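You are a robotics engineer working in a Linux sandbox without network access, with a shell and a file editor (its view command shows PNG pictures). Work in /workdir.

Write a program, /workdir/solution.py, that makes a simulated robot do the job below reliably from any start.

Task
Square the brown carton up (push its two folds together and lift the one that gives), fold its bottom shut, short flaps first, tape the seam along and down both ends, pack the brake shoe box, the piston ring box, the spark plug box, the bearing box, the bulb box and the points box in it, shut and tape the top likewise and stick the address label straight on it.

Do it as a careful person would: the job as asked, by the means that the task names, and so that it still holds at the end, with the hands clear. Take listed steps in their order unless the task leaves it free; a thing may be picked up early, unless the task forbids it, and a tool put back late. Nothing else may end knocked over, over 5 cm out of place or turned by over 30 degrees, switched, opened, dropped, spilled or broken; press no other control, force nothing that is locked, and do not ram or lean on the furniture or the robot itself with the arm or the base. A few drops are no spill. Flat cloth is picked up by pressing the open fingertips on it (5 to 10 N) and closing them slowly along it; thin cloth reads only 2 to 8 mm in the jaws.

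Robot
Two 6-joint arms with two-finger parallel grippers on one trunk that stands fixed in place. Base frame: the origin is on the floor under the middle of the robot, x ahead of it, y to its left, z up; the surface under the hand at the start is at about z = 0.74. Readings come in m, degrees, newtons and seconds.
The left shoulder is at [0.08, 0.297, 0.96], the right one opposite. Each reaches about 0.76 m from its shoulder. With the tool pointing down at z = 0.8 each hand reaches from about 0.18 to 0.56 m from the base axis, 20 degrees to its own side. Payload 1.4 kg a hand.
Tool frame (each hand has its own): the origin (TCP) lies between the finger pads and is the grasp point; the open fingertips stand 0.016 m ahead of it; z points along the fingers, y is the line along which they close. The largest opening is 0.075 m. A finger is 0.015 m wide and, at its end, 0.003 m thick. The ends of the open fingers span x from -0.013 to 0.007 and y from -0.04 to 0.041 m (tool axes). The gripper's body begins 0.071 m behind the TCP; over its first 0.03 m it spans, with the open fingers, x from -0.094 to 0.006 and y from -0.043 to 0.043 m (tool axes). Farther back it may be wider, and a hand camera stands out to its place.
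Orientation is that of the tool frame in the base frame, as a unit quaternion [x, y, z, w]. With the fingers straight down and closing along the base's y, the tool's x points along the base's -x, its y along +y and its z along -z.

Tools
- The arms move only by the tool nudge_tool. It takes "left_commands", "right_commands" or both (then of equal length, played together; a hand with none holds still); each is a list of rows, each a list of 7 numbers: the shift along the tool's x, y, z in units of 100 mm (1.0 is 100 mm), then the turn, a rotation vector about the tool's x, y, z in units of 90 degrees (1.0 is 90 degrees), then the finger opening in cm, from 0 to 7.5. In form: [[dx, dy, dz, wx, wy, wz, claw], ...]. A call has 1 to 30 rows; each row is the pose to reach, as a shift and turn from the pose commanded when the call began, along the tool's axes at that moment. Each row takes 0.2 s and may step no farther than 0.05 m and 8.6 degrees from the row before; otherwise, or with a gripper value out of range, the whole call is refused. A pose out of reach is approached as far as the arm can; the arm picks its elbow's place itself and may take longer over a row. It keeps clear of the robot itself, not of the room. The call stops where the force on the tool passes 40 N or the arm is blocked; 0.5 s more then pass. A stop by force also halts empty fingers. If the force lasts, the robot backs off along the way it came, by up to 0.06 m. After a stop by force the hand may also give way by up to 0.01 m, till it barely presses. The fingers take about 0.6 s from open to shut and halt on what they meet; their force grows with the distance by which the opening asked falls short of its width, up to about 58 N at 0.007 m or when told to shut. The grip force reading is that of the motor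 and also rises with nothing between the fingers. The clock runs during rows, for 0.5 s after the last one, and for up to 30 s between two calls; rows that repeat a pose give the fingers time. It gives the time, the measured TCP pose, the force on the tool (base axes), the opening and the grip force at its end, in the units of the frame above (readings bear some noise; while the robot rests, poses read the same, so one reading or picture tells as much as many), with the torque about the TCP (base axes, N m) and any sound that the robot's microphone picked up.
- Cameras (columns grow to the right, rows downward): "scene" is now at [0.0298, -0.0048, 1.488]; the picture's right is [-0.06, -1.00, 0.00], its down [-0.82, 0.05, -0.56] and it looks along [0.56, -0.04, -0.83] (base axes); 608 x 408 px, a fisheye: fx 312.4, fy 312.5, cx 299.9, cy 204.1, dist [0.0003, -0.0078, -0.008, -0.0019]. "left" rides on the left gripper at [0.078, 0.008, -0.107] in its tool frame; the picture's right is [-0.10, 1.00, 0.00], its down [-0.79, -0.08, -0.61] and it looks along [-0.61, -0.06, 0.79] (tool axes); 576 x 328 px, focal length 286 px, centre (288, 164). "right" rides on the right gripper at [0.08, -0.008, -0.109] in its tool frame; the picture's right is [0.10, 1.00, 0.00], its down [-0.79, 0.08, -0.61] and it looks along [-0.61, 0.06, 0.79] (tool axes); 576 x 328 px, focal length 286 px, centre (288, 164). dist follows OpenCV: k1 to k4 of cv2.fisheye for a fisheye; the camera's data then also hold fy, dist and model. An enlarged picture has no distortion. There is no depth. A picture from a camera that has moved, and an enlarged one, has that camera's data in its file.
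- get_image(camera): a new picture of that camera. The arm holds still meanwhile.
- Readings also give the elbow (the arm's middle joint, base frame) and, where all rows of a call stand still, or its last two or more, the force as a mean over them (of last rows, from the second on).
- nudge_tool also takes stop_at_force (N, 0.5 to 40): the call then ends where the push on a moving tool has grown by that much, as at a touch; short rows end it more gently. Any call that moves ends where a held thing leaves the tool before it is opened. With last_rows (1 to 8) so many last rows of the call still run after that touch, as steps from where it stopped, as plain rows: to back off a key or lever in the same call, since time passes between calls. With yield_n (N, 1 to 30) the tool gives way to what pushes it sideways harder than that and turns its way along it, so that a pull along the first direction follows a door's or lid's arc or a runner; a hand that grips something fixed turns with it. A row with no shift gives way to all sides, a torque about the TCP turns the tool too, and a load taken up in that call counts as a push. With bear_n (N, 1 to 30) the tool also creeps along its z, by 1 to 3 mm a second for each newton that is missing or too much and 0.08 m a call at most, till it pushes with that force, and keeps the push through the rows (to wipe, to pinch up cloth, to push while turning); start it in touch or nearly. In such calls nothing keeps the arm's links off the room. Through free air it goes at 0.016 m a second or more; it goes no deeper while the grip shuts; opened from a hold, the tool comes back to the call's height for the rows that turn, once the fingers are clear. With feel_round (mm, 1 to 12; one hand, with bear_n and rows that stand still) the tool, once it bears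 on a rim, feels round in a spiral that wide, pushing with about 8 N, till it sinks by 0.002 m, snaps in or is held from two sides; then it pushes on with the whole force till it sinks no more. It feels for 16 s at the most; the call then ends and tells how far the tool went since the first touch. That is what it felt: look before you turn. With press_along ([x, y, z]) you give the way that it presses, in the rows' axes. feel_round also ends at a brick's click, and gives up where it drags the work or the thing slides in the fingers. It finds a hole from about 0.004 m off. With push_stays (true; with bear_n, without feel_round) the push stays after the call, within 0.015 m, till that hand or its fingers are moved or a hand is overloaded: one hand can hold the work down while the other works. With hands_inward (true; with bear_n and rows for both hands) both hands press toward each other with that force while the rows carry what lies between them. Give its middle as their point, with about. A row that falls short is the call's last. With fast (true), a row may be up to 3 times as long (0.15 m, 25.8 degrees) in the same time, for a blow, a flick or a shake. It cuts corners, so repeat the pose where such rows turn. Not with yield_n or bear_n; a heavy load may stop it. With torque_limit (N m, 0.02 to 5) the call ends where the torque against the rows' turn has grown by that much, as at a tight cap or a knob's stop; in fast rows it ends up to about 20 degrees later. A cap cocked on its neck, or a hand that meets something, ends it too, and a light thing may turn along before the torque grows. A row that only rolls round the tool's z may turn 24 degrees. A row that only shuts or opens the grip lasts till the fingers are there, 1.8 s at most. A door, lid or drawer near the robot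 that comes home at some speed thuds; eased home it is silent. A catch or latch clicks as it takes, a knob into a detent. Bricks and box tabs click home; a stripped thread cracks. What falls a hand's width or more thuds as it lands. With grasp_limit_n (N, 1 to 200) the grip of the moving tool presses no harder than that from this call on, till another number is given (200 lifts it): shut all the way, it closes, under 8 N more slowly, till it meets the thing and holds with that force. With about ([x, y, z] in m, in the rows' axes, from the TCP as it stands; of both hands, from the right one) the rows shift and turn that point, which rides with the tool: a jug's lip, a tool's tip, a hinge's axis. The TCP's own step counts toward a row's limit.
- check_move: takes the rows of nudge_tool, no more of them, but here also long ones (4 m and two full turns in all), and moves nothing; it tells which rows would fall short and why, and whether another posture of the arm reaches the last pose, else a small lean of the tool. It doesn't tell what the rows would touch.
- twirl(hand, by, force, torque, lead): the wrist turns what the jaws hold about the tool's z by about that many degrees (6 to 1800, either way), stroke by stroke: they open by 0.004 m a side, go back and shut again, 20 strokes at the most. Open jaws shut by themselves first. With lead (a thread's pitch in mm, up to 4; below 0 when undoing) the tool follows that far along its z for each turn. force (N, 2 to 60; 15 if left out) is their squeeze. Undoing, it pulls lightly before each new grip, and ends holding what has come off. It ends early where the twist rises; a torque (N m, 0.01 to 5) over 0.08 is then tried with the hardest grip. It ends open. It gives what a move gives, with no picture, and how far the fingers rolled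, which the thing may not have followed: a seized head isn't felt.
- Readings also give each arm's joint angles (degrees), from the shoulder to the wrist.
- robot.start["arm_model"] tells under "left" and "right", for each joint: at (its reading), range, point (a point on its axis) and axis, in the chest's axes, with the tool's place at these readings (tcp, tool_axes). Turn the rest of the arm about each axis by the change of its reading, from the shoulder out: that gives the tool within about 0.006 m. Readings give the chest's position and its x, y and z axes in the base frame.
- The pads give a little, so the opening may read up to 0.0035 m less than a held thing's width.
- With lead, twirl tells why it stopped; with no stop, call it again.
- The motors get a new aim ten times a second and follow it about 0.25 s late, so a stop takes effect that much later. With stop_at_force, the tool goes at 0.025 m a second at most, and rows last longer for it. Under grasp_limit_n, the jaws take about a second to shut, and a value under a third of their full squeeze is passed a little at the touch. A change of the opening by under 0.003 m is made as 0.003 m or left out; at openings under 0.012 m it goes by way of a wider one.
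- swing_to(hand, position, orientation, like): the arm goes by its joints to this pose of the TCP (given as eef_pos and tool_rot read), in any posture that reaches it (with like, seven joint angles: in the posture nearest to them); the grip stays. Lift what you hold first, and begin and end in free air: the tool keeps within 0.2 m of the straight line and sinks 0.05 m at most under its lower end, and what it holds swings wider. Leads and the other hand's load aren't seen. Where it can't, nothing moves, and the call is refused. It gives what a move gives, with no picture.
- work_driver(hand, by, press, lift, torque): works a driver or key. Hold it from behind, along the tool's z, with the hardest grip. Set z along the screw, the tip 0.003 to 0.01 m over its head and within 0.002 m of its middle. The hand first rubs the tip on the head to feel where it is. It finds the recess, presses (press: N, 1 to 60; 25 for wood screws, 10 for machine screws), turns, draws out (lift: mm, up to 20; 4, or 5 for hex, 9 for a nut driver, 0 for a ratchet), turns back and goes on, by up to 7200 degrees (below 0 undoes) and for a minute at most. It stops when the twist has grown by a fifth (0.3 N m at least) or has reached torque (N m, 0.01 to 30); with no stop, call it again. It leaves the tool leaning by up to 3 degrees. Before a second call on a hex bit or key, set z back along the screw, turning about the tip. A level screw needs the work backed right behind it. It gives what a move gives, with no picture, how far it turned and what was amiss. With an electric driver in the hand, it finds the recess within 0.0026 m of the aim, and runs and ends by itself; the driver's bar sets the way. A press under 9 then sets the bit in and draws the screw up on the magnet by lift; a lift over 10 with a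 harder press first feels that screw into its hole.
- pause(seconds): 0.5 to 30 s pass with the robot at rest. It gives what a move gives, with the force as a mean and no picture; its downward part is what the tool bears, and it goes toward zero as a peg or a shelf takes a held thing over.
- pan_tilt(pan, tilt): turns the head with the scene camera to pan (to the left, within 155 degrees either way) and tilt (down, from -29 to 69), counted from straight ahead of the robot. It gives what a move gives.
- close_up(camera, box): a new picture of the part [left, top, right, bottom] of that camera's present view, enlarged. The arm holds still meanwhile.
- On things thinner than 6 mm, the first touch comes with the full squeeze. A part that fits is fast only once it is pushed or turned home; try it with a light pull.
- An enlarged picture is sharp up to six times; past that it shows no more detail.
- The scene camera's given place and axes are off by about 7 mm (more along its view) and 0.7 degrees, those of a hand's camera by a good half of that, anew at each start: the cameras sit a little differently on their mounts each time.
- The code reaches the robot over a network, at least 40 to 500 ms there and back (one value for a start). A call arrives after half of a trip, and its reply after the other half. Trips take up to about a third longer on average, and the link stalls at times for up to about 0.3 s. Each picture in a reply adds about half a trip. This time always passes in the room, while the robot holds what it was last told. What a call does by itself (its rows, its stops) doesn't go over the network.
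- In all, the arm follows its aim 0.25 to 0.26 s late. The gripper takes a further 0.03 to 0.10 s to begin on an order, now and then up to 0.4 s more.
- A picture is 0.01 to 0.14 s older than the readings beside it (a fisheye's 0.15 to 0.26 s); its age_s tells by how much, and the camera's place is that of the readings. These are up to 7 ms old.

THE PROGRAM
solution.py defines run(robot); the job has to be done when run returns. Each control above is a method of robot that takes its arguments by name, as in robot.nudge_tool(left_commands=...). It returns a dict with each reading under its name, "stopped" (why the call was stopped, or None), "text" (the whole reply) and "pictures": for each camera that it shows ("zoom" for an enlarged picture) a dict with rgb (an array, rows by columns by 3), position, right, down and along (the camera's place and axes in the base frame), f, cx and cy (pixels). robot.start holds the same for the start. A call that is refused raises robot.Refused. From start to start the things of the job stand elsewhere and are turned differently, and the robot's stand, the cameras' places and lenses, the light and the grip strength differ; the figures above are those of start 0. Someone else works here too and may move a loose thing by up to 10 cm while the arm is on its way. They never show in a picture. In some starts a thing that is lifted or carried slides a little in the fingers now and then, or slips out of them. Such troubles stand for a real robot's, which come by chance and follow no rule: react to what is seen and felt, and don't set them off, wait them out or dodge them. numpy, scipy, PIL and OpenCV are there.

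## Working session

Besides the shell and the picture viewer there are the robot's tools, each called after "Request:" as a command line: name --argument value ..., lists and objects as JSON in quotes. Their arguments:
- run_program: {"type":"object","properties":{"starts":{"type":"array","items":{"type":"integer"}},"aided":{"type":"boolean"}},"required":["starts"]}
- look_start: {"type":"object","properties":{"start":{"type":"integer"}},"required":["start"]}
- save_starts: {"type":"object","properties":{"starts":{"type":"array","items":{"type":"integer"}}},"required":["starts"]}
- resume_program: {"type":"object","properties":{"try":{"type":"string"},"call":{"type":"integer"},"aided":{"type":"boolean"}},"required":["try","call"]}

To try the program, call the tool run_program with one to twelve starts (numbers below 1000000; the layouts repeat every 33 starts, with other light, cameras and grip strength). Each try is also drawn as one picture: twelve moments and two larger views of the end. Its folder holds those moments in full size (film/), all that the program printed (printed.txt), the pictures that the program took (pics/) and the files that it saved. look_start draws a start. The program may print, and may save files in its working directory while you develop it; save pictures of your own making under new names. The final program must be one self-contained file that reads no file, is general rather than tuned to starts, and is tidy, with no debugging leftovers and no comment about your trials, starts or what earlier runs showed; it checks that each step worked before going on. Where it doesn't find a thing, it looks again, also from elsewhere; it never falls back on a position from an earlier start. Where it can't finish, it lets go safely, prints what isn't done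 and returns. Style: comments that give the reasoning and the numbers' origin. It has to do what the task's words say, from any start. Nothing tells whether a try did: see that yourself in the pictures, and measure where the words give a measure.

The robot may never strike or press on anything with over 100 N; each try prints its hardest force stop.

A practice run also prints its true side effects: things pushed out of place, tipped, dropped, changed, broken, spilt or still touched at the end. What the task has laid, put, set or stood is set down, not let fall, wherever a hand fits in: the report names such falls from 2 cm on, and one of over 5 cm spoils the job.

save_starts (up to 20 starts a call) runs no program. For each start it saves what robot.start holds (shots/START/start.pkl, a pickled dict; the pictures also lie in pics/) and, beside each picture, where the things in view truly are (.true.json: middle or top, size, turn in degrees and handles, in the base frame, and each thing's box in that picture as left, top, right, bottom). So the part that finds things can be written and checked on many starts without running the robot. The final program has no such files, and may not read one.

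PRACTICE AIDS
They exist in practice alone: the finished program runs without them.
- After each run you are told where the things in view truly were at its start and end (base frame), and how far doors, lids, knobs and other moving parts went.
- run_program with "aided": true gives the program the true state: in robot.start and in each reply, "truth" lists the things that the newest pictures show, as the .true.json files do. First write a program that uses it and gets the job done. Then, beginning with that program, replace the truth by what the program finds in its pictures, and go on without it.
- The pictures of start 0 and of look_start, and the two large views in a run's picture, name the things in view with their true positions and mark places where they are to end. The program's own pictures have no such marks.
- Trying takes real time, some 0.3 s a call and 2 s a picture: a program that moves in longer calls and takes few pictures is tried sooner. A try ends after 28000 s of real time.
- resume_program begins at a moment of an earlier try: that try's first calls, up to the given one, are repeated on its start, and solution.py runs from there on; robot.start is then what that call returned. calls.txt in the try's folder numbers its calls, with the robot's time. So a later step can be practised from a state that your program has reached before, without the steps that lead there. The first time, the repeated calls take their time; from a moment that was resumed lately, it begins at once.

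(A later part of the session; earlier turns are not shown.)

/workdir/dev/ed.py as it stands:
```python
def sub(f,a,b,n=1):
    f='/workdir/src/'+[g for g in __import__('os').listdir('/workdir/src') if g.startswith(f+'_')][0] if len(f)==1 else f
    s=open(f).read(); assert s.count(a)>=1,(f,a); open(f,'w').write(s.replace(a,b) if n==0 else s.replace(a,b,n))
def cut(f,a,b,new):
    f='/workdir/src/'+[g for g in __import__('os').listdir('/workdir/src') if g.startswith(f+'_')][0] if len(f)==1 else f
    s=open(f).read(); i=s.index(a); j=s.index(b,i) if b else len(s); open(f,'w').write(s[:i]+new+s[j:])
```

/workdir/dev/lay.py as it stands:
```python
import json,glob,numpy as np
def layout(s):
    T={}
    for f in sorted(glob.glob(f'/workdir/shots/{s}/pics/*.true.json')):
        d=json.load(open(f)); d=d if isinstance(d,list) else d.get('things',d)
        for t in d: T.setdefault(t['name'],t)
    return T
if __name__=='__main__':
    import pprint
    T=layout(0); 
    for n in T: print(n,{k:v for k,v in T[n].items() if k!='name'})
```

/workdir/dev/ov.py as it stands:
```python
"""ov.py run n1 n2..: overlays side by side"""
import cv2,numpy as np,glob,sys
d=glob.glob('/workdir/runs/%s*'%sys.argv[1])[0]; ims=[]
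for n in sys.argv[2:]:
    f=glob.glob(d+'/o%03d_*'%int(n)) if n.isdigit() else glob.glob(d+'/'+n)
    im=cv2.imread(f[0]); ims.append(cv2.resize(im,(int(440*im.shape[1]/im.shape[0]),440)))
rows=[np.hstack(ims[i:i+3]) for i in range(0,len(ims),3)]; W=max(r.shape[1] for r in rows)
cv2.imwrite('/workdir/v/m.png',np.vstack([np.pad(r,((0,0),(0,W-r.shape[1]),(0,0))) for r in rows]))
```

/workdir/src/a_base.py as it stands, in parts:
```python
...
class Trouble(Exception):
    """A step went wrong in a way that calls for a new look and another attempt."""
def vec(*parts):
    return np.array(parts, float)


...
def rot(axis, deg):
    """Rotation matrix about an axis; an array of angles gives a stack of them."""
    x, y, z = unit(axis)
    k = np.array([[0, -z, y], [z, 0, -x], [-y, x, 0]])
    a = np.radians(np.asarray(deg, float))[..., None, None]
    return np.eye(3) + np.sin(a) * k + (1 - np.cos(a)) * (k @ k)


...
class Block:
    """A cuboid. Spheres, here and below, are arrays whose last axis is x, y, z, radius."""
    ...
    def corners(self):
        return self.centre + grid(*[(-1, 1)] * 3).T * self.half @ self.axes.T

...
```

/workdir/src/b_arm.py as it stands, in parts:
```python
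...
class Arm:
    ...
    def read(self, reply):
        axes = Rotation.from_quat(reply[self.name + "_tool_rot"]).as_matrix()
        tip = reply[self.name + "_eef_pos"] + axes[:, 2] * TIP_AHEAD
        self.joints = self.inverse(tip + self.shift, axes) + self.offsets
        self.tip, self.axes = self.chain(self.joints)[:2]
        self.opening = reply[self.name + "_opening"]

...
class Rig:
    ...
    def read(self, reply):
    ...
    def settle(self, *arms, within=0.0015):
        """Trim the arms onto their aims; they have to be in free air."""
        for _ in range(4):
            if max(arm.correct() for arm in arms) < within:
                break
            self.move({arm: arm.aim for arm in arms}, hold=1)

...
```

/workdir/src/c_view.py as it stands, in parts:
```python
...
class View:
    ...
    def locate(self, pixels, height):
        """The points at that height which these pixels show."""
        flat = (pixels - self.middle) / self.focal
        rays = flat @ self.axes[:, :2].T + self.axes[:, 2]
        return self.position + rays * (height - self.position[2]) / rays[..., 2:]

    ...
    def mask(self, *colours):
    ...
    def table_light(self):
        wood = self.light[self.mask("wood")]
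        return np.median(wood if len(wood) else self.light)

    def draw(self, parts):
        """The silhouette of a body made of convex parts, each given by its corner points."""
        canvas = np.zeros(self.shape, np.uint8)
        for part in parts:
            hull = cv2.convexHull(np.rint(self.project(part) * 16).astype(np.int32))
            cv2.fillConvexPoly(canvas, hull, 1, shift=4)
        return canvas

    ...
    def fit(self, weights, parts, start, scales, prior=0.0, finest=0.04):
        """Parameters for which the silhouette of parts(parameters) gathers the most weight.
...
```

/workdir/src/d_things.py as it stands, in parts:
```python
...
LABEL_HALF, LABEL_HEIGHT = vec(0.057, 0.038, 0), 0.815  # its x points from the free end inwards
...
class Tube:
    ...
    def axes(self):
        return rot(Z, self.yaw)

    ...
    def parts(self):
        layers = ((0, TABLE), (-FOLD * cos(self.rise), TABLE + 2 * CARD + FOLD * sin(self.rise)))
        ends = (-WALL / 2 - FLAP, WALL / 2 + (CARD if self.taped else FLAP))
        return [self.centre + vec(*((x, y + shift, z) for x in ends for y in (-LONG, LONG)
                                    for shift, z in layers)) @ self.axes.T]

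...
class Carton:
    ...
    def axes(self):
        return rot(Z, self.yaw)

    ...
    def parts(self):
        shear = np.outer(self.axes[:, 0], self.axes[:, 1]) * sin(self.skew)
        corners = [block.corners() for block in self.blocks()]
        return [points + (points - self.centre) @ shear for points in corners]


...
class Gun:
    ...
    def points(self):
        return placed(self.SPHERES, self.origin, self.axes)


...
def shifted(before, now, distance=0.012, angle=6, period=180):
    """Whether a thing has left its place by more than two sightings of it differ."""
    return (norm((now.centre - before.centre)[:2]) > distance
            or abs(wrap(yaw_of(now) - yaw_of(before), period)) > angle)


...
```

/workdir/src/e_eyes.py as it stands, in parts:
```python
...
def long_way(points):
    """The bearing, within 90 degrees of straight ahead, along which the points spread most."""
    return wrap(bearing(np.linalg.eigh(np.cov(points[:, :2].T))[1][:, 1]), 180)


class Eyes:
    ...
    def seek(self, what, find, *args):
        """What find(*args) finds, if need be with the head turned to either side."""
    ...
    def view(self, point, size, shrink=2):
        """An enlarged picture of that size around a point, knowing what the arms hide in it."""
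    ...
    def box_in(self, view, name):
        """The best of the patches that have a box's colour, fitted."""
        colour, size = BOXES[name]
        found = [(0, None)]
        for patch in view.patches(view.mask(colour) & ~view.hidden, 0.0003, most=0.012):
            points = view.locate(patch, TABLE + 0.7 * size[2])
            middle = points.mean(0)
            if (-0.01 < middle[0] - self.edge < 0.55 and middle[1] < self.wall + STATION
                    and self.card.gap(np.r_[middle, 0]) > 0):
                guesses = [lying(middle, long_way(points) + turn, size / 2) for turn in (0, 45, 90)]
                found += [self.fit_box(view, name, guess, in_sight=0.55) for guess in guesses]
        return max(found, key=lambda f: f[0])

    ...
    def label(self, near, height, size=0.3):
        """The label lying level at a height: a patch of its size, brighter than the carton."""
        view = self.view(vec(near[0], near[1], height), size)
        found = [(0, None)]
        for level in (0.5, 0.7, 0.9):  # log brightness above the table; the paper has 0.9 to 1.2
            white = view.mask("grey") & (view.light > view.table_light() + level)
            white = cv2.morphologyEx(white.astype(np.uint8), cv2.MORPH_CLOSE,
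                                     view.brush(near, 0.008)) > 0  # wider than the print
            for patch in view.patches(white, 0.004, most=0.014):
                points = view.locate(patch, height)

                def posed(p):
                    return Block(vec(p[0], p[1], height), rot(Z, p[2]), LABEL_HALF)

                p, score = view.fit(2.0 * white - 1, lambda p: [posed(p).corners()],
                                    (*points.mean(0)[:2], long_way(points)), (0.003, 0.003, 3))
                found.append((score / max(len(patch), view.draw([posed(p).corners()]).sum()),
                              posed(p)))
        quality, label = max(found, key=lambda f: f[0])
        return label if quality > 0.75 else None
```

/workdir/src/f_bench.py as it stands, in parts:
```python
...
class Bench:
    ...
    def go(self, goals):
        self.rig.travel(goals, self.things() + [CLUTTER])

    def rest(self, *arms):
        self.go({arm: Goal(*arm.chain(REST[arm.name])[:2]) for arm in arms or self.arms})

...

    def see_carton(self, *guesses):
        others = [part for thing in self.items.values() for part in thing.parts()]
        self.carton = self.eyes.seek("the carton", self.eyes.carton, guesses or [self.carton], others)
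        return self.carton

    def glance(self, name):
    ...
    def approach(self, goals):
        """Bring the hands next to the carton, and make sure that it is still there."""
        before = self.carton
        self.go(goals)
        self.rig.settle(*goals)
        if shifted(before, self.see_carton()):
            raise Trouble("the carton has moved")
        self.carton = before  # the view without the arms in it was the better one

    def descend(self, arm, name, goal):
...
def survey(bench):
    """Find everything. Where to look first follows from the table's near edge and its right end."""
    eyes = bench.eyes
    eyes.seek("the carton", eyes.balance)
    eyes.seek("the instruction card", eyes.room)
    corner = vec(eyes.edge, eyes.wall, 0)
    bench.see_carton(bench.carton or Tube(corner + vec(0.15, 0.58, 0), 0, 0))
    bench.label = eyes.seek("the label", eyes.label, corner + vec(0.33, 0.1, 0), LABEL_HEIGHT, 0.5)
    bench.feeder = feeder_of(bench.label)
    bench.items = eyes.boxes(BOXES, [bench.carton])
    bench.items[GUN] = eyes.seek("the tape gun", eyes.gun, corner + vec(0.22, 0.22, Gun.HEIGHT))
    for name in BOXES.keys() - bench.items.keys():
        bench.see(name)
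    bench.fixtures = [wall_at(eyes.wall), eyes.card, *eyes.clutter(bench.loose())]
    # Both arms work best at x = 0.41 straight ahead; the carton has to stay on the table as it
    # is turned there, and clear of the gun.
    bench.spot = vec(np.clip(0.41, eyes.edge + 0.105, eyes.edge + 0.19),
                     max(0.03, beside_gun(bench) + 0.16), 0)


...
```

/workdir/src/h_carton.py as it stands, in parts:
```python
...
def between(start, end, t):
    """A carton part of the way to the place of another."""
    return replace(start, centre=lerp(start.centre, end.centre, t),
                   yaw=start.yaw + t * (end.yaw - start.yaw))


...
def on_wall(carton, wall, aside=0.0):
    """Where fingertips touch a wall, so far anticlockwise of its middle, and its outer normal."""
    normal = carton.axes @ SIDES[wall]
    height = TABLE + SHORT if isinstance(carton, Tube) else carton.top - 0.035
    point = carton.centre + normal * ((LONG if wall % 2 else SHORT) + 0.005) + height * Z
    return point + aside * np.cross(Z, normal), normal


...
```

View /workdir/v/m.png

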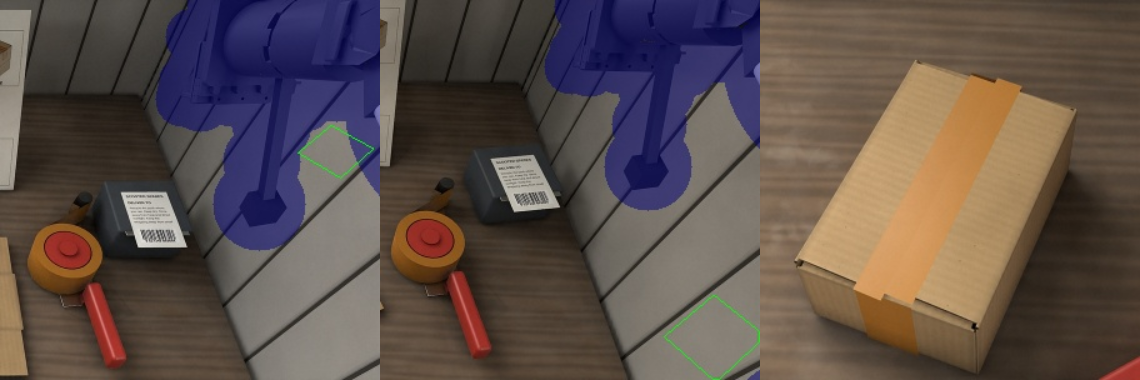

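```bash
cd /workdir/dev; cat > e_.py <<'E'
exec(open('/workdir/dev/ed.py').read())
sub('e','''                points = view.locate(patch, height)

                def posed(p):
                    return Block(vec(p[0], p[1], height), rot(Z, p[2]), LABEL_HALF)

                p, score = view.fit(2.0 * white - 1, lambda p: [posed(p).corners()],
                                    (*points.mean(0)[:2], long_way(points)), (0.003, 0.003, 3))
''','''                points = view.locate(patch, height)
                x, y, _ = points.mean(0)
                if y < self.wall + 0.04 or not 0 < x - self.edge < 0.55:  # the walls are pale too
                    continue
                p, score = view.fit(2.0 * white - 1, lambda p: [posed(p).corners()],
                                    (x, y, long_way(points)), (0.003, 0.003, 3))
''')
sub('e','''        found = [(0, None)]
        for level in (0.5''','''        found = [(0, None)]

        def posed(p):
            return Block(vec(p[0], p[1], height), rot(Z, p[2]), LABEL_HALF)

        for level in (0.5''')
sub('e','''        view = self.view(vec(near[0], near[1], height), size)
        found = [(0, None)]

        def posed''','''        view = self.view(vec(near[0], near[1], height), size)
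        paper = view.mask("grey") & (view.draw(self.card.parts()) == 0)
        found = [(0, None)]

        def posed''')
sub('e','white = view.mask("grey") & (view.light > view.table_light() + level)','white = paper & (view.light > view.table_light() + level)')
E
python e_.py; cd ..; n=$(grep "===== 13" runs/117_start48/log.txt | head -1 | awk '{print $1}'); C=120 dev/m 117_start48 $n 2000 | grep -v "^[0-9]* [lr] \|^[0-9]* $" | uniq -f1 | head -32 | sed 's/btf.*//'; grep -n "PRINT" runs/117_start48/log.txt | head -1
```

```text
827 carton Carton [.404 .04 62. 2.062 90. 90. 90. 90.] T[.472 .178 .792] y63 t90 
827 ===== 13 sticking on the label real 1810
828 carton Carton [.404 .04 61.75 2.062 90. 90. 90. 90.] T[.472 .178 .792] y63 t90 
829 label None
829 > take_label
830 label [.562 -.335 .815] y-17 err [-1. -2. 0.] -0
831 carton Carton [.404 .04 61.75 2.062 90. 90. 90. 90.] T[.472 .178 .792] y63 t90 
831 > slide_stroke
834 carton Carton [.404 .04 61.75 2.062 90. 90. 90. 90.] T[.472 .178 .792] y63 t90 
838 carton Carton [.411 .038 91.875 2.438 90. 90. 90. 90.] T[.402 .192 .792] y92 t90 
838 > slide_stroke
842 carton Carton [.411 .038 91.875 1.688 90. 90. 90. 90.] T[.402 .192 .792] y92 t90 
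846 carton Carton [.428 .037 117.5 3. 90. 90. 90. 90.] T[.354 .173 .792] y118 t90 
847 label [.562 -.335 .815] y-17 err [-1. -2. 0.] -0
856 label None
856 > lay_label
857 carton Carton [.427 .037 117.25 2.25 90. 90. 90. 90.] T[.354 .173 .792] y118 t90 
860 carton Carton [.427 .037 117.25 2.062 90. 90. 90. 90.] T[.354 .173 .792] y118 t90 
870 carton Carton [.427 .036 117.75 2.625 90. 90. 90. 90.] T[.353 .172 .792] y118 t90 
871 label [.433 .009 .847] y26 err [-1. 0. 2.] 0
875 carton None T[.353 .172 .792] y118 t90 
885 PRINT the carton is not to be seen; trying again
889 ===== 13 sticking on the label real 1966
890 carton Carton [.427 .036 117.5 2.625 90. 90. 90. 90.] T[.353 .172 .792] y118 t90 
891 label [.433 .009 .847] y26 err [-1. 0. 2.] -0
892 carton Carton [.427 .036 117.5 2.625 90. 90. 90. 90.] T[.353 .172 .792] y118 t90 
893 label [.433 .009 .847] y26 err [-1. 0. 2.] -0
897 carton None T[.353 .172 .792] y118 t90 
907 PRINT the carton is not to be seen; trying again
911 ===== 13 sticking on the label real 2002
912 carton Carton [.427 .036 117.5 2.625 90. 90. 90. 90.] T[.353 .172 .792] y118 t90 
913 label [.433 .009 .847] y26 err [-1. -0. 2.] 0
654:720 1671.5 PRINT the carton does not go to its place; trying again
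```

```bash
cd /workdir; sed -n '/    def carton/,/    def short_flaps_down/p' src/e_eyes.py; python dev/ov.py 117_start48 875 720; grep "carton Carton\|> slide_stroke" runs/117_start48/log.txt | awk '$1>640 && $1<730' | grep -B1 "slide_stroke" | grep Carton | sed -E 's/ +/ /g' | cut -c1-125
```

```text
    def carton(self, guesses, others=()):
        """The carton, as whichever of the guesses explains the picture best once fitted to it."""
        for size in (0.56, 0.9):
            view = self.view(guesses[0].blocks()[0].centre + 0.02 * Z, size)
            view.hidden |= (view.draw(others) > 0) | view.mask(*BRIGHT_COLOURS)  # tape, boxes
            if guesses[0].taped:  # it may bear the label
                view.hidden |= view.mask("grey") & (view.draw(guesses[0].parts()) > 0)
            likeness = view.likeness_to_card()
            card = (likeness > 0) & ~view.hidden
            # What the card encloses is its dark inside, the boxes in it or the label.
            view.hidden |= (view.glare | binary_fill_holes(binary_closing(card, iterations=2))) & ~card
            weights = np.where(view.hidden, 0, likeness)
            patches = view.patches(card, 0.0035)
            if not patches:
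                continue

            def fitted(guess, rank):
                prior = np.r_[0, 0, 0, 2e-4, [3e-4] * 4][:len(guess.scales)]
                p, score = view.fit(weights, lambda p: guess.having(p).parts(), guess.numbers(),
                                    guess.scales, prior)
                shape = view.draw(guess.having(p).parts())
                area = sum(weights[rows, columns].sum() for columns, rows in map(np.transpose, patches)
                           if len(rows) > 0.2 * shape.sum() or shape[rows, columns].mean() > 0.3)
                quality = score / max(area, (weights * shape).clip(0).sum(), 1)
                return quality - 0.008 * rank, guess.having(p)  # a near tie goes to the likelier

            found = [fitted(guess, rank) for rank, guess in enumerate(guesses)]
            # If it has moved, or may have been turned over, start also from where the colour is.
            if max(f[0] for f in found) < 0.95 or type(guesses[0]) is not type(guesses[-1]):
                for (rank, guess), turn in product(enumerate(guesses), (0, -30, 30)):
                    pixels = np.argwhere(view.draw(guess.parts()))[:, ::-1].mean(0)
                    now, before = view.locate(vec(np.vstack(patches).mean(0), pixels), TABLE + 0.08)
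                    found.append(fitted(replace(guess, centre=guess.centre + now - before,
                                                yaw=guess.yaw + turn), rank))
            quality, best = max(found, key=lambda f: f[0])
            if quality > 0.9:
                return best
        return None

    def short_flaps_down(self, carton):
646 1456.4 carton Carton [ 0.383 0.035 70.75 1.875 51.25 90. 52.5 90. ] T[0.431 0.181 0.792] y71 t90 bbf=90 btf=52 fbf=90 ftf
656 1484.1 carton Carton [ 0.391 0.044 61.5 2.25 51.25 90. 52.5 90. ] T[0.461 0.182 0.792] y62 t90 bbf=90 btf=52 fbf=90 ftf=5
664 1507.2 carton Carton [ 0.389 0.044 62.5 1.5 50. 90. 51.25 90. ] T[0.458 0.183 0.792] y63 t90 bbf=90 btf=52 fbf=90 ftf=51 
671 1530.1 carton Carton [ 0.389 0.044 64. 0.938 52.5 90. 51.25 90. ] T[0.456 0.184 0.792] y64 t90 bbf=90 btf=52 fbf=90 ftf=5
682 1558.7 carton Carton [ 0.39 0.044 64.5 1.688 51.25 90. 51.25 90. ] T[0.455 0.185 0.792] y64 t90 bbf=90 btf=52 fbf=90 ftf=
691 1586.4 carton Carton [ 0.389 0.043 65.5 1.688 51.25 90. 51.25 90. ] T[0.451 0.184 0.792] y65 t90 bbf=90 btf=52 fbf=90 ftf
701 1614.3 carton Carton [ 0.389 0.044 66. 1.125 51.25 90. 51.25 90. ] T[0.45 0.187 0.792] y66 t90 bbf=90 btf=52 fbf=90 ftf=5
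712 1644.6 carton Carton [ 0.388 0.042 66.75 1.875 51.25 90. 53.75 90. ] T[0.446 0.185 0.792] y67 t90 bbf=90 btf=52 fbf=90 ft
725 1677.1 carton Carton [ 0.401 0.039 69. 2.438 51.25 90. 52.5 90. ] T[0.453 0.184 0.792] y69 t90 bbf=90 btf=52 fbf=90 ftf=5Traceback (most recent call last):
  File "/workdir/dev/ov.py", line 6, in <module>
    im=cv2.imread(f[0]); ims.append(cv2.resize(im,(int(440*im.shape[1]/im.shape[0]),440)))
                  ~^^^
IndexError: list index out of range
```

View /workdir/v/m.png

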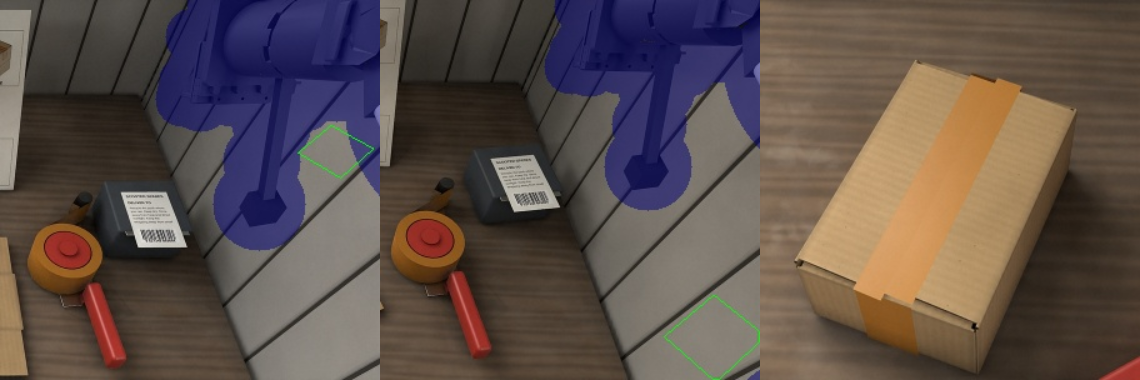

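```bash
cd /workdir; sed -i 's/^d=glob/import os; os.system("rm -f \/workdir\/v\/m.png"); d=glob/; s/440/int(os.environ.get("S",360))/g' dev/ov.py; python dev/ov.py 117_start48 'o87[45]_carton*'; sed -n '/^def pinches/,/^def tip_up/p' src/h_carton.py; C=130 dev/m 117_start48 656 671 | sed 's/ bbf.*//'
```

```text
def pinches(bench, arm, start, end, wall, aside):
    """How easily, and with what tool axes, a hand can push on a wall all along the way."""
    towards, tilt, roll = grid(range(-60, 61, 15), range(35, 80, 10), range(-180, 180, 20))
    ease = np.full(len(tilt), np.inf)
    for t in (0, 0.5, 1):
        carton = between(start, end, t)
        point, normal = on_wall(carton, wall, aside)
        # The hand turns by half as much as the carton.
        axes = tilted(bearing(-normal) + towards + (0.5 - t) * (end.yaw - start.yaw) / 2, tilt, roll)
        things = bench.things(bench.carton) + carton.blocks()
        alive = ease > 0
        ease[alive] = np.minimum(ease[alive], bench.ease(arm, point + 0.007 * normal, axes[alive],
                                                         things, 0))
        if t == 0:
            first = axes
    # Fingers that point at the wall hold by their tips; their backs are slippery.
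    merit = np.minimum(ease, 1.2) + 0.7 * cos(towards) * sin(tilt) - 0.0005 * abs(roll)
    return ease[merit.argmax()], first[merit.argmax()]


def on_wall(carton, wall, aside=0.0):
    """Where fingertips touch a wall, so far anticlockwise of its middle, and its outer normal."""
    normal = carton.axes @ SIDES[wall]
    height = TABLE + SHORT if isinstance(carton, Tube) else carton.top - 0.035
    point = carton.centre + normal * ((LONG if wall % 2 else SHORT) + 0.005) + height * Z
    return point + aside * np.cross(Z, normal), normal


def plan_stroke(bench, target, aside):
    """The next part of the way to a place that both hands can follow: where the carton gets to,
    and for each side the wall to push on and the tool axes to begin with."""
    start = bench.carton
    strokes = int(abs(target.yaw - start.yaw) / 40) + 1
    walls = (LEFT_SIDE, RIGHT_SIDE) if isinstance(start, Tube) else range(4)
    best, plan = 0.3, None
    for share, wall in product(np.array([1, 0.6, 0.3]) / strokes, walls):
        if on_wall(start, wall)[1][1] > 0 and best < 0.9:
            end, sides = between(start, target, share), {1: wall, -1: (wall + 2) % 4}
            found = {arm.side: pinches(bench, arm, start, end, sides[arm.side], aside)
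                     for arm in bench.arms}
            if (ease := min(found[1][0], found[-1][0])) > best:
                best, plan = ease, (end, {side: (sides[side], found[side][1]) for side in sides})
    if not plan:
        raise Trouble("the carton stands where the hands can't take it")
    return plan


def slide_stroke(bench, target):
    """Move the carton towards a place, pinched between the fingertips of both hands."""
    rig, start = bench.rig, bench.carton
    # Packed, it takes 0.25 N m to turn, more than the fingertips' friction gives. So they then
    # push 5 cm off the walls' middles, as a couple.
    packed = 1 - len(bench.boxes()) / len(BOXES)
    couple = packed > 0.5 and abs(target.yaw - start.yaw) > 5
    aside = 0.05 * couple * np.sign(target.yaw - start.yaw)
    force = 2 if couple else 5 + 3 * packed
    end, hands = plan_stroke(bench, target, aside)

    def goal(side, t, gap, force=0):
        wall, axes = hands[side]
        point, normal = on_wall(between(start, end, t), wall, aside)
        return Goal(point + gap * normal, rot(Z, t * (end.yaw - start.yaw) / 2) @ axes, 0,
                    -force * normal)

    bench.approach({arm: goal(arm.side, 0, 0.025) for arm in bench.arms})
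    rig.move(both(bench, goal, [(0, 0)] + [(t, 0, force) for t in np.linspace(0, 1, 5)]),
             step=0.008, turn=2, hold=1)
    for arm in bench.arms:  # make up for the lag in the ways in which the carton gives
        normal = on_wall(end, hands[arm.side][0])[1]
        arm.correct([np.cross(Z, normal), Z] + [normal] * int(couple), gain=0.6)
    rig.move(both(bench, goal, [(1, 0, force)] * 3 + [(1, 0), (1, 0.03)]), step=0.012)
    bench.carton = end
    bench.rest()


def carry_by_flaps(bench, target):
    """Move the open carton by its two short flaps. The jaws set its shape as well as its place."""
    rig, start = bench.rig, bench.carton

    def pose(side, tilt, t, above, jaws=None):
        carton = between(start, target, t)
        axes = rot(Z, carton.yaw + (1 - t) * start.skew) @ rot(Y, -tilt) @ DOWN
        return Goal(carton.at(0, side * LONG, FLAP - 0.027 + above), axes, jaws)

    def ease(arm, tilt):
        poses = [pose(arm.side, tilt, *stage) for stage in product((0, 0.5, 1), (0, 0.06))]
        return min(20, *(slack(arm.inverse(p.tip, p.axes)) for p in poses)) - 0.1 * abs(tilt)

    tilts = {arm.side: max(range(-20, 60, 5), key=lambda tilt: ease(arm, tilt)) for arm in bench.arms}

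    def goal(side, *stage):
        return pose(side, tilts[side], *stage)

    bench.approach({arm: goal(arm.side, 0, 0.06, 0.06) for arm in bench.arms})
    rig.move(both(bench, goal, [(0, 0)]), step=0.012)
    rig.settle(*bench.arms, within=0.002)
    rig.grip(bench.arms, 30)
    rig.move(both(bench, goal, [(t, 0.012) for t in np.linspace(0, 1, 5)]), step=0.008, turn=2, hold=1)
    rig.settle(*bench.arms, within=0.003)
    rig.move(both(bench, goal, [(1, -0.004)]), step=0.005, hold=1)
    rig.release(bench.arms, 0.04)
    rig.move(both(bench, goal, [(1, 0.06)]), step=0.015)
    bench.carton = replace(target, skew=0)
    bench.rest()


def slide(bench, target):
    """Bring the carton to a place. Until a flap is folded in, only the friction in its creases
    keeps it square, and any push shears it; folding the flaps puts right up to 9 degrees."""
    for _ in range(8):
        carton = bench.see_carton()
        limp = isinstance(carton, Carton) and carton.inverted and carton.flaps[1::2].max() < 40
        if not shifted(carton, target, 0.016, 5) and not (limp and abs(carton.skew) > 6):
            return
        turn = wrap(target.yaw - carton.yaw, 180)
        (carry_by_flaps if limp else slide_stroke)(bench, replace(target, yaw=carton.yaw + turn))
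    raise Trouble("the carton does not go to its place")


def middle(carton):
    """The point halfway between the middles of the two short walls."""
    if isinstance(carton, Tube):
        return carton.at(0, -SHORT * cos(carton.rise), TABLE + SHORT + CARD / 2)
    return carton.at(0, 0, -WALL / 2)


def check_turned(bench, result):
    start, bench.carton = bench.carton, result
    bench.rest()
    if type(bench.see_carton(result, start)) is not type(result):
        raise Trouble("the carton has not turned over")


def tip_up(bench, result):
656 carton Carton [.391 .044 61.5 2.25 51.25 90. 52.5 90.] T[.461 .182 .792] y62 t90 btf=52 ftf=51 ltf=91 rtf=89
656 > slide_stroke
658 l [.444 .139 .809] e[2 2 1] r [.34 -.049 .808] e[0 0 0] 
659 l [.443 .137 .808] e[1 -1 0] r [.34 -.049 .808] e[0 0 0] 
660 carton Carton [.39 .045 61.75 1.875 51.25 90. 52.5 90.] T[.461 .182 .792] y62 t90 btf=52 ftf=51 ltf=91 rtf=89
661 l [.443 .107 .807] e[-4 -4 -1] F8 r [.369 -.034 .808] e[-4 1 0] F8 
662 l [.458 .131 .81] e[-2 -7 2] r [.358 -.06 .802] e[-2 1 -6] 
664 carton Carton [.389 .044 62.5 1.5 50. 90. 51.25 90.] T[.458 .183 .792] y63 t90 btf=52 ftf=51 ltf=91 rtf=89
664 > slide_stroke
666 l [.438 .14 .807] e[-1 1 -1] r [.34 -.05 .808] e[-1 0 0] 
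667 carton Carton [.39 .044 61.75 2.25 50. 90. 52.5 90.] T[.458 .183 .792] y63 t90 btf=52 ftf=51 ltf=91 rtf=89
668 l [.441 .109 .806] e[-6 -2 -2] F8 r [.369 -.034 .809] e[-3 1 1] F8 
669 l [.461 .131 .811] e[0 -7 3] r [.357 -.059 .802] e[-2 2 -6] 
671 carton Carton [.389 .044 64. .938 52.5 90. 51.25 90.] T[.456 .184 .792] y64 t90 btf=52 ftf=51 ltf=91 rtf=89
671 > slide_stroke
```

View /workdir/v/m.png

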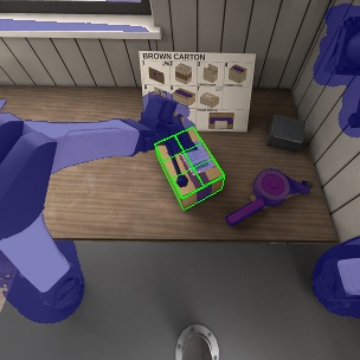

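```bash
cd /workdir/dev; cat > e_.py <<'E'
exec(open('/workdir/dev/ed.py').read())
sub('f','''    def see_carton(self, *guesses):
        others = [part for thing in self.items.values() for part in thing.parts()]
        self.carton = self.eyes.seek("the carton", self.eyes.carton, guesses or [self.carton], others)
        return self.carton
''','''    def glance_at_carton(self, *guesses):
        others = [part for thing in self.items.values() for part in thing.parts()]
        return self.eyes.carton(guesses or [self.carton], others)

    def see_carton(self, *guesses):
        self.carton = self.eyes.seek("the carton", self.glance_at_carton, *guesses)
        return self.carton
''')
sub('f','''        if shifted(before, self.see_carton()):
            raise Trouble("the carton has moved")
        self.carton = before  # the view without the arms in it was the better one
''','''        seen = self.glance_at_carton()
        if not seen or shifted(before, seen):  # or else the hands hide it
            self.rest(*goals)
            if shifted(before, self.see_carton()):
                raise Trouble("the carton has moved")
            self.carton = before
            self.go(goals)
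            self.rig.settle(*goals)
''')
sub('h','''    best, plan = 0.3, None
    for share, wall in product(np.array([1, 0.6, 0.3]) / strokes, walls):
        if on_wall(start, wall)[1][1] > 0 and best < 0.9:
''','''    if abs(target.yaw - start.yaw) < 5:  # a heavy carton is better pushed than dragged by friction
        walls = sorted(walls, key=lambda w: -abs(on_wall(start, w)[1] @ (target.centre - start.centre)))
    best, plan = 0.3, None
    for share, wall in product(np.array([1, 0.6, 0.3]) / strokes, walls):
        if on_wall(start, wall)[1][1] > 0 and best < 0.9:
''')
sub('h','''    for _ in range(8):
        carton = bench.see_carton()
        limp =''','''    for within in np.linspace(0.014, 0.028, 8):
        carton = bench.see_carton()
        limp =''')
sub('h','shifted(carton, target, 0.016, 5)','shifted(carton, target, max(within, 0.016), 5)')
E
python e_.py; cd ..; n=$(grep "out of reach" runs/117_start41/log.txt | head -1 | awk '{print $1}'); C=200 dev/m 117_start41 $((n-6)) $n | sed 's/ btf.*//'; sed -n '/^def break_long_flaps/,/^def press_long/p' src/h_carton.py; sed -n '/^def fold_long_flaps/,$p' src/h_carton.py
```

```text
587 l [.339 .16 .915] e[-3 -2 -10] r [.389 -.098 .912] e[-4 2 -13] 
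589 carton Carton [.384 .035 11.5 2.812 1.25 90. 2.5 90.] T[.538 .071 .792] y12 t90 ltf=91 rtf=89
590 ===== 11 folding the long top flaps real 1106
591 carton Carton [.385 .036 11. 3.562 1.25 90. 2.5 90.] T[.538 .071 .792] y12 t90 ltf=91 rtf=89
591 > slide_stroke
593 ! right hand out of reach, approached as far as the arm can: row 4 (row 4: the arm would meet the robot's body; short by .012 m and 3.0 degrees)
593 PRINT a pose was out of reach; trying again
def break_long_flaps(bench):
    """Start the stiff creases of the long flaps with open jaws: one finger bears on the wall at
    the hinge while the other levers the flap over. The two hands push against each other."""
    rig, carton = bench.rig, bench.carton

    def goal(side, angle, out, above, force=0):
        normal = carton.axes[:, 0] * side
        across = Z * cos(angle) - normal * sin(angle)  # from the lower finger to the upper one
        pointing = -Z * sin(angle) - normal * cos(angle)
        # The hands come in askew, and the left one upside down, to stay within their joints.
        swing, roll = (34, -5) if side > 0 else (15, 1)
        across = rot(pointing, roll) @ across
        lower = carton.at(side * (SHORT + 0.003 + out), 0, above)
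        return Goal(lower + 0.039 * across, frame(rot(across, swing) @ pointing, -side * across),
                    WIDE, -force * normal)

    bench.approach({arm: goal(arm.side, 38, 0.075, 0) for arm in bench.arms})
    for stage in ((38, 0.052, -0.004), (38, 0.04, -0.004, 4), (38, 0.02, -0.004, 7),
                  (38, 0, -0.004, 10), (52, 0, -0.015, 7), (62, 0, -0.015, 6)):
        rig.move(both(bench, goal, [stage]), step=0.008, turn=3)
        for arm in bench.arms:
            arm.correct([Z])
    rig.pause(2.5)
    rig.move(both(bench, goal, [(52, 0, -0.015), (40, 0.01, 0), (38, 0.075, 0.02)]), step=0.015, turn=4)
    bench.carton = replace(carton, flaps=vec(35, 90, 35, 90))


def press_long_flaps(bench):
def fold_long_flaps(bench):
    slide(bench, replace(bench.carton, centre=bench.spot, yaw=LONG_FLAPS_YAW))
    if bench.carton.flaps[::2].min() < 22:
        break_long_flaps(bench)
        bench.rest()
        if bench.see_carton().flaps[::2].min() < 15:
            raise Trouble("a long flap has not given way")
    press_long_flaps(bench)
    bench.rest()
    # The open hand that is to hold them down spans flaps that are shut by 32 degrees or more.
    if bench.see_carton().flaps[::2].min() < 35:
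        raise Trouble("a long flap has sprung back")
```

```bash
cd /workdir/dev; cat > e_.py <<'E'
exec(open('/workdir/dev/ed.py').read())
sub('h','''    for t in (0, 0.5, 1):
        carton = between(start, end, t)
        point, normal = on_wall(carton, wall, aside)
''','''    for t, gap in ((0, 0.007), (0.5, 0.007), (1, 0.007), (0, 0.03), (1, 0.03)):
        carton = between(start, end, t)
        point, normal = on_wall(carton, wall, aside)
''')
sub('h','point + 0.007 * normal, axes[alive]','point + gap * normal, axes[alive]')
sub('f','vec(np.clip(0.41, eyes.edge + 0.105, eyes.edge + 0.19),\n                     max(0.03','vec(max(0.41, eyes.edge + 0.105), max(0.03')
E
python e_.py; (Q=1 timeout 280 python dry.py 8 14 2>&1 | cut -c1-200) > /tmp/a & (Q=1 timeout 280 python dry.py 15 26 2>&1 | cut -c1-200) >/tmp/b; wait; cat /tmp/a /tmp/b | grep -v "{'arms': 0.00[58]}\| {} "; cd ..;  grep "=====\|PRINT" runs/117_start52/log.txt | cut -c1-110 | sed -n 7,14p
```

```text
== start 8 0.193 -0.483
   packing the boxes  {'lean': (11, 'left', [0.36, 0.1, 0.96], 'miss 0')} l:poi(20,18) l:bul(10,20) l:spa(20,22) l:bra(10,26) l:bea(0,20) l:pis(0,20)
   sticking on the label  {'rfeeder': -0.036}
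== start 14 0.243 -0.483
   packing the boxes  {'lean': (11, 'left', [0.36, 0.1, 0.96], 'miss 0'), 'lpoi': -0.012} l:bul(10,20) l:bra(10,26) l:spa(20,22) l:poi(42,14) >0.42,0.38 l:poi(20,18) l:bea(0,20) l:pis(0,20)
   sticking on the label  {'rfeeder': -0.035, 'rgun': -0.002}
== start 15 0.193 -0.433
   making room  {'lpoi': -0.012} l:bul(-2,35) >0.25,0.43 l:poi(-2,14) >0.37,0.45 l:pis(-2,22) >0.37,0.57 l:bra(14,40) >0.56,0.52
   packing the boxes  {'lean': (11, 'left', [0.36, 0.1, 0.96], 'miss 0')} l:bul(10,20) l:poi(20,18) l:spa(20,22) l:bra(15,26) l:bea(0,20) l:pis(0,20)
   sticking on the label  {'rfeeder': -0.036}
== start 26 0.193 -0.633
   packing the boxes  {'lean': (11, 'left', [0.36, 0.1, 0.96], 'miss 0')} l:bul(10,20) l:bra(5,26) l:spa(20,22) l:poi(20,18) l:bea(0,20) l:pis(0,20)
   sticking on the label  {'rfeeder': -0.036}
246  535.8 ===== 6 taping the bottom real 442
365  788.9 ===== 7 laying the carton down real 732
398  870.3 ===== 8 standing it upright real 798
412  900.8 ===== 9 packing the boxes real 825
435  959.4 PRINT stopped in row 4 (left hand): the force on the tool passed its limit at 44 N (the readings ar
467 1029.2 PRINT stopped in row 4 (left hand): the force on the tool passed its limit at 45 N (the readings ar
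500 1096.2 PRINT stopped in row 4 (left hand): the force on the tool passed its limit at 45 N (the readings ar
532 1163.7 PRINT stopped in row 3 (left hand): the force on the tool passed its limit at 47 N (the readings ar
```

```bash
cd /workdir; n=$(grep "===== 7" runs/117_start52/log.txt | head -1 | awk '{print $1}');  m=$(grep "===== 9" runs/117_start52/log.txt | head -1 | awk '{print $1}'); C=150 dev/m 117_start52 $n $((m+10)) | sed 's/ bbf.*//' | tail -24; sed -n '/^def tip_up/,/^def fold_short/p' src/h_carton.py
```

```text
399 > tumble
400 carton Tube [.402 .009 .75 98.] T[.482 .033 .895] y1 t180
402 l [.37 .16 .82] e[-1 0 0] r [.374 -.123 .821] e[0 0 1] 
403 carton Tube [.402 .009 1. 98.] T[.482 .033 .895] y1 t180
404 l [.37 .143 .822] e[0 0 2] r [.372 -.103 .822] e[-2 1 1] 
405 l [.371 .142 .821] e[0 0 1] r [.371 -.103 .819] e[-3 1 -1] 
406 l [.371 .142 .821] e[0 0 1] r [.373 -.103 .82] e[-1 1 -1] 
407 l [.371 .133 .821] e[0 0 0] F5 r [.374 -.097 .82] e[0 -1 0] F5 
408 l [.388 .191 .845] e[-4 -4 2] F5 r [.399 -.039 .844] e[7 -4 2] F5 
409 l [.393 .192 .822] e[1 -3 4] F5 r [.398 -.037 .823] e[6 -3 4] F5 
410 l [.393 .232 .831] e[1 -4 -2] r [.39 -.075 .825] e[-2 1 -7] 
412 carton Carton [.459 .075 0.5 2.062 2.5 10. 12.5 0.] T[.436 .079 .742] y1 t0
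412 ===== 9 packing the boxes real 825
413 carton Carton [.459 .075 0.5 1.688 2.5 8.75 10. 0.] T[.436 .079 .742] y1 t0
413 > slide_stroke
415 l [.459 .218 .81] e[2 1 2] r [.462 -.067 .81] e[2 0 2] 
416 l [.458 .216 .808] e[0 0 0] r [.461 -.067 .808] e[1 -1 0] 
417 carton Carton [.459 .075 0.5 1.688 2.5 8.75 5. 0.] T[.436 .079 .742] y1 t0
418 l [.389 .194 .801] e[-1 -3 -7] F5 r [.398 -.035 .812] e[8 1 4] r3 F5 
419 l [.391 .221 .812] e[1 -5 4] r [.382 -.057 .806] e[-8 9 -2] 
421 carton Carton [.395 .077 1. .375 0. 8.75 40. 0.] T[.371 .082 .742] y1 t0
422 bulb box [.253 .394 .759] y94 err [-3. -3. 0.] -0
422 > pack_box bulb box
422 > take_box bulb box
def tip_up(bench, result):
    """Stand the open carton on its far end. Pinched, it would fold up; so one hand takes it by the
    uppermost flap. The fingers can't get there level: they hook the flap, tip the carton on its
    far edge until the flap lies in line with them, and only then shut and lift it."""
    rig, start, dip = bench.rig, bench.see_carton(), 35
    half = vec(WALL / 2 + FLAP, 0, SHORT + CARD / 2)

    def goal(arm, swing, along, angle, lift=0.0, jaws=None):
        tipped, t = min(angle, dip), max(0, (angle - dip) / (90 - dip))
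        axes = rot(Z, lerp(start.yaw, result.yaw, t)) @ rot(Y, angle)
        on_edge = middle(start) * FLAT + start.axes[:, 0] * (half @ (1 - cos(tipped), 0, sin(tipped)))
        centre = lerp(on_edge, result.centre, t) + Z * (TABLE + lift + half @ (sin(angle), 0, cos(angle)))
        hand = rot(Y, dip - tipped) @ rot(Z, -arm.side * swing) @ frame(X, arm.side * Z)
        return Goal(centre + axes @ vec(0.03 - half[0], along, SHORT), axes @ hand, jaws)

    def ease(hold):
        path = [goal(*hold, angle, 0.02 * (angle > 0)) for angle in (0, dip, 55, 72, 90)]
        tips, axes = vec(*(pose.tip for pose in path)), vec(*(pose.axes for pose in path))
        sides = [Block(start.at(0, side * LONG, TABLE + SHORT), start.axes, half) for side in (-1, 1)]
        return min(slack(hold[0].inverse(tips, axes)).min() / 8,
                   bench.ease(hold[0], tips[:1], axes[:1], sides, 0.04)[0])

    hold = max(product(bench.arms, range(30, 61, 5), (-0.04, -0.02, 0, 0.02)), key=ease)
    arm, hooked = hold[0], goal(*hold, 0, jaws=0.04)
    bench.approach({arm: hooked.moved(0.02 * Z - 0.05 * X)})
    for _ in range(2):
        rig.move({arm: hooked}, step=0.008, hold=1)
        arm.correct()
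    rig.move({arm: [goal(*hold, t * dip, jaws=lerp(0.04, 0.014, t)) for t in np.linspace(0, 1, 6)]},
             step=0.008, hold=1)
    arm.correct()
    rig.grip([arm], 30)
    rig.move({arm: [goal(*hold, angle, 0.02) for angle in np.linspace(dip, 90, 7)]},
             step=0.008, turn=3.5, hold=1)
    rig.settle(arm)
    rig.move({arm: goal(*hold, 90, 0.002)}, step=0.005, hold=1)
    rig.release([arm], 0.03)
    rig.move({arm: goal(*hold, 90, 0.07)}, step=0.012)
    check_turned(bench, result)


def tumble(bench, result):
    """Lift the carton, once its bottom is taped, between the fingertips of both hands, turn it a
    quarter turn away from the robot and set it down. The hands turn by only 50 degrees; as they
    hold it 3 cm before its middle, its weight does the rest."""
    rig, start = bench.rig, bench.see_carton()
    heights = vec(middle(start)[2], middle(result)[2]) - TABLE

    def goal(side, t, gap, force=0, lift=0.0):
        axes = rot(Z, lerp(start.yaw, result.yaw, t))
        height = TABLE + lift + heights @ vec(cos(90 * t), sin(90 * t))  # of its lowest edge: lift
        centre = lerp(middle(start), middle(result), t) * FLAT + height * Z
        tip = centre + axes @ rot(Y, 90 * t) @ vec(-0.03, side * (LONG + gap), 0.002)
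        hand = rot(Y, 50 * t - 45) @ rot(X, -48 * side) @ DOWN @ rot(Z, -20 * side)
        return Goal(tip, axes @ hand, 0, axes @ vec(0, -side * force, force / 10))

    bench.approach({arm: goal(arm.side, 0, 0.03) for arm in bench.arms})
    rig.move(both(bench, goal, [(0, 0.012)]), step=0.008)
    rig.settle(*bench.arms, within=0.002)
    rig.move(both(bench, goal, [(0, 0.003), (0, 0.003, 4.5)]), step=0.008, hold=2)
    rig.move(both(bench, goal, [(t, 0.003, 4.5, 0.02) for t in np.linspace(0, 1, 10)]),
             step=0.008, turn=3.5, hold=1)
    for arm in bench.arms:
        arm.correct([X, Z])
    rig.move(both(bench, goal, [(1, 0.003, 4.5, -0.004)]), step=0.006, hold=2)
    rig.move(both(bench, goal, [(1, 0.003), (1, 0.045, 0, 0.01)]), step=0.012)
    check_turned(bench, result)


def stand_on_top(bench):
    """From lying to standing on the edges of its top flaps."""
    if isinstance(bench.see_carton(), Tube):
        square(bench)
        place = replace(bench.carton, centre=bench.spot + vec(0.015, 0.01, 0), yaw=0)
        if shifted(bench.carton, place, 0.14, 20) or abs(bench.carton.centre - place.centre)[0] > 0.05:
            slide(bench, place)
            square(bench)
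        tip_up(bench, Carton(bench.spot, SHORT_FLAPS_YAW, inverted=True))


def lay_down(bench):
    carton = bench.see_carton()
    if isinstance(carton, Carton):
        slide(bench, replace(carton, centre=bench.spot + 0.02 * X, yaw=0))
        tumble(bench, Tube(bench.spot + 0.02 * X, 0, 90, taped=True))


def stand_upright(bench):
    if isinstance(bench.see_carton(), Tube):
        tumble(bench, packing_place(bench))


# ------------------------------------------------------------------------------------------ flaps

# Each hand has to come at its flap from outside; these yaws of the carton leave both the reach.
SHORT_FLAPS_YAW, LONG_FLAPS_YAW = 10, 66


def on_flap(carton, side, angle, radius, axes, force=0):
    """Shut fingers on the outer face of a flap, that far from its hinge, pressing on it."""
    hinge, flap = carton.flap(side, angle)
    return Goal(hinge + flap @ vec(CARD, 0, radius), axes, 0, -force * flap[:, 0])


def fold_short_flaps(bench):
```

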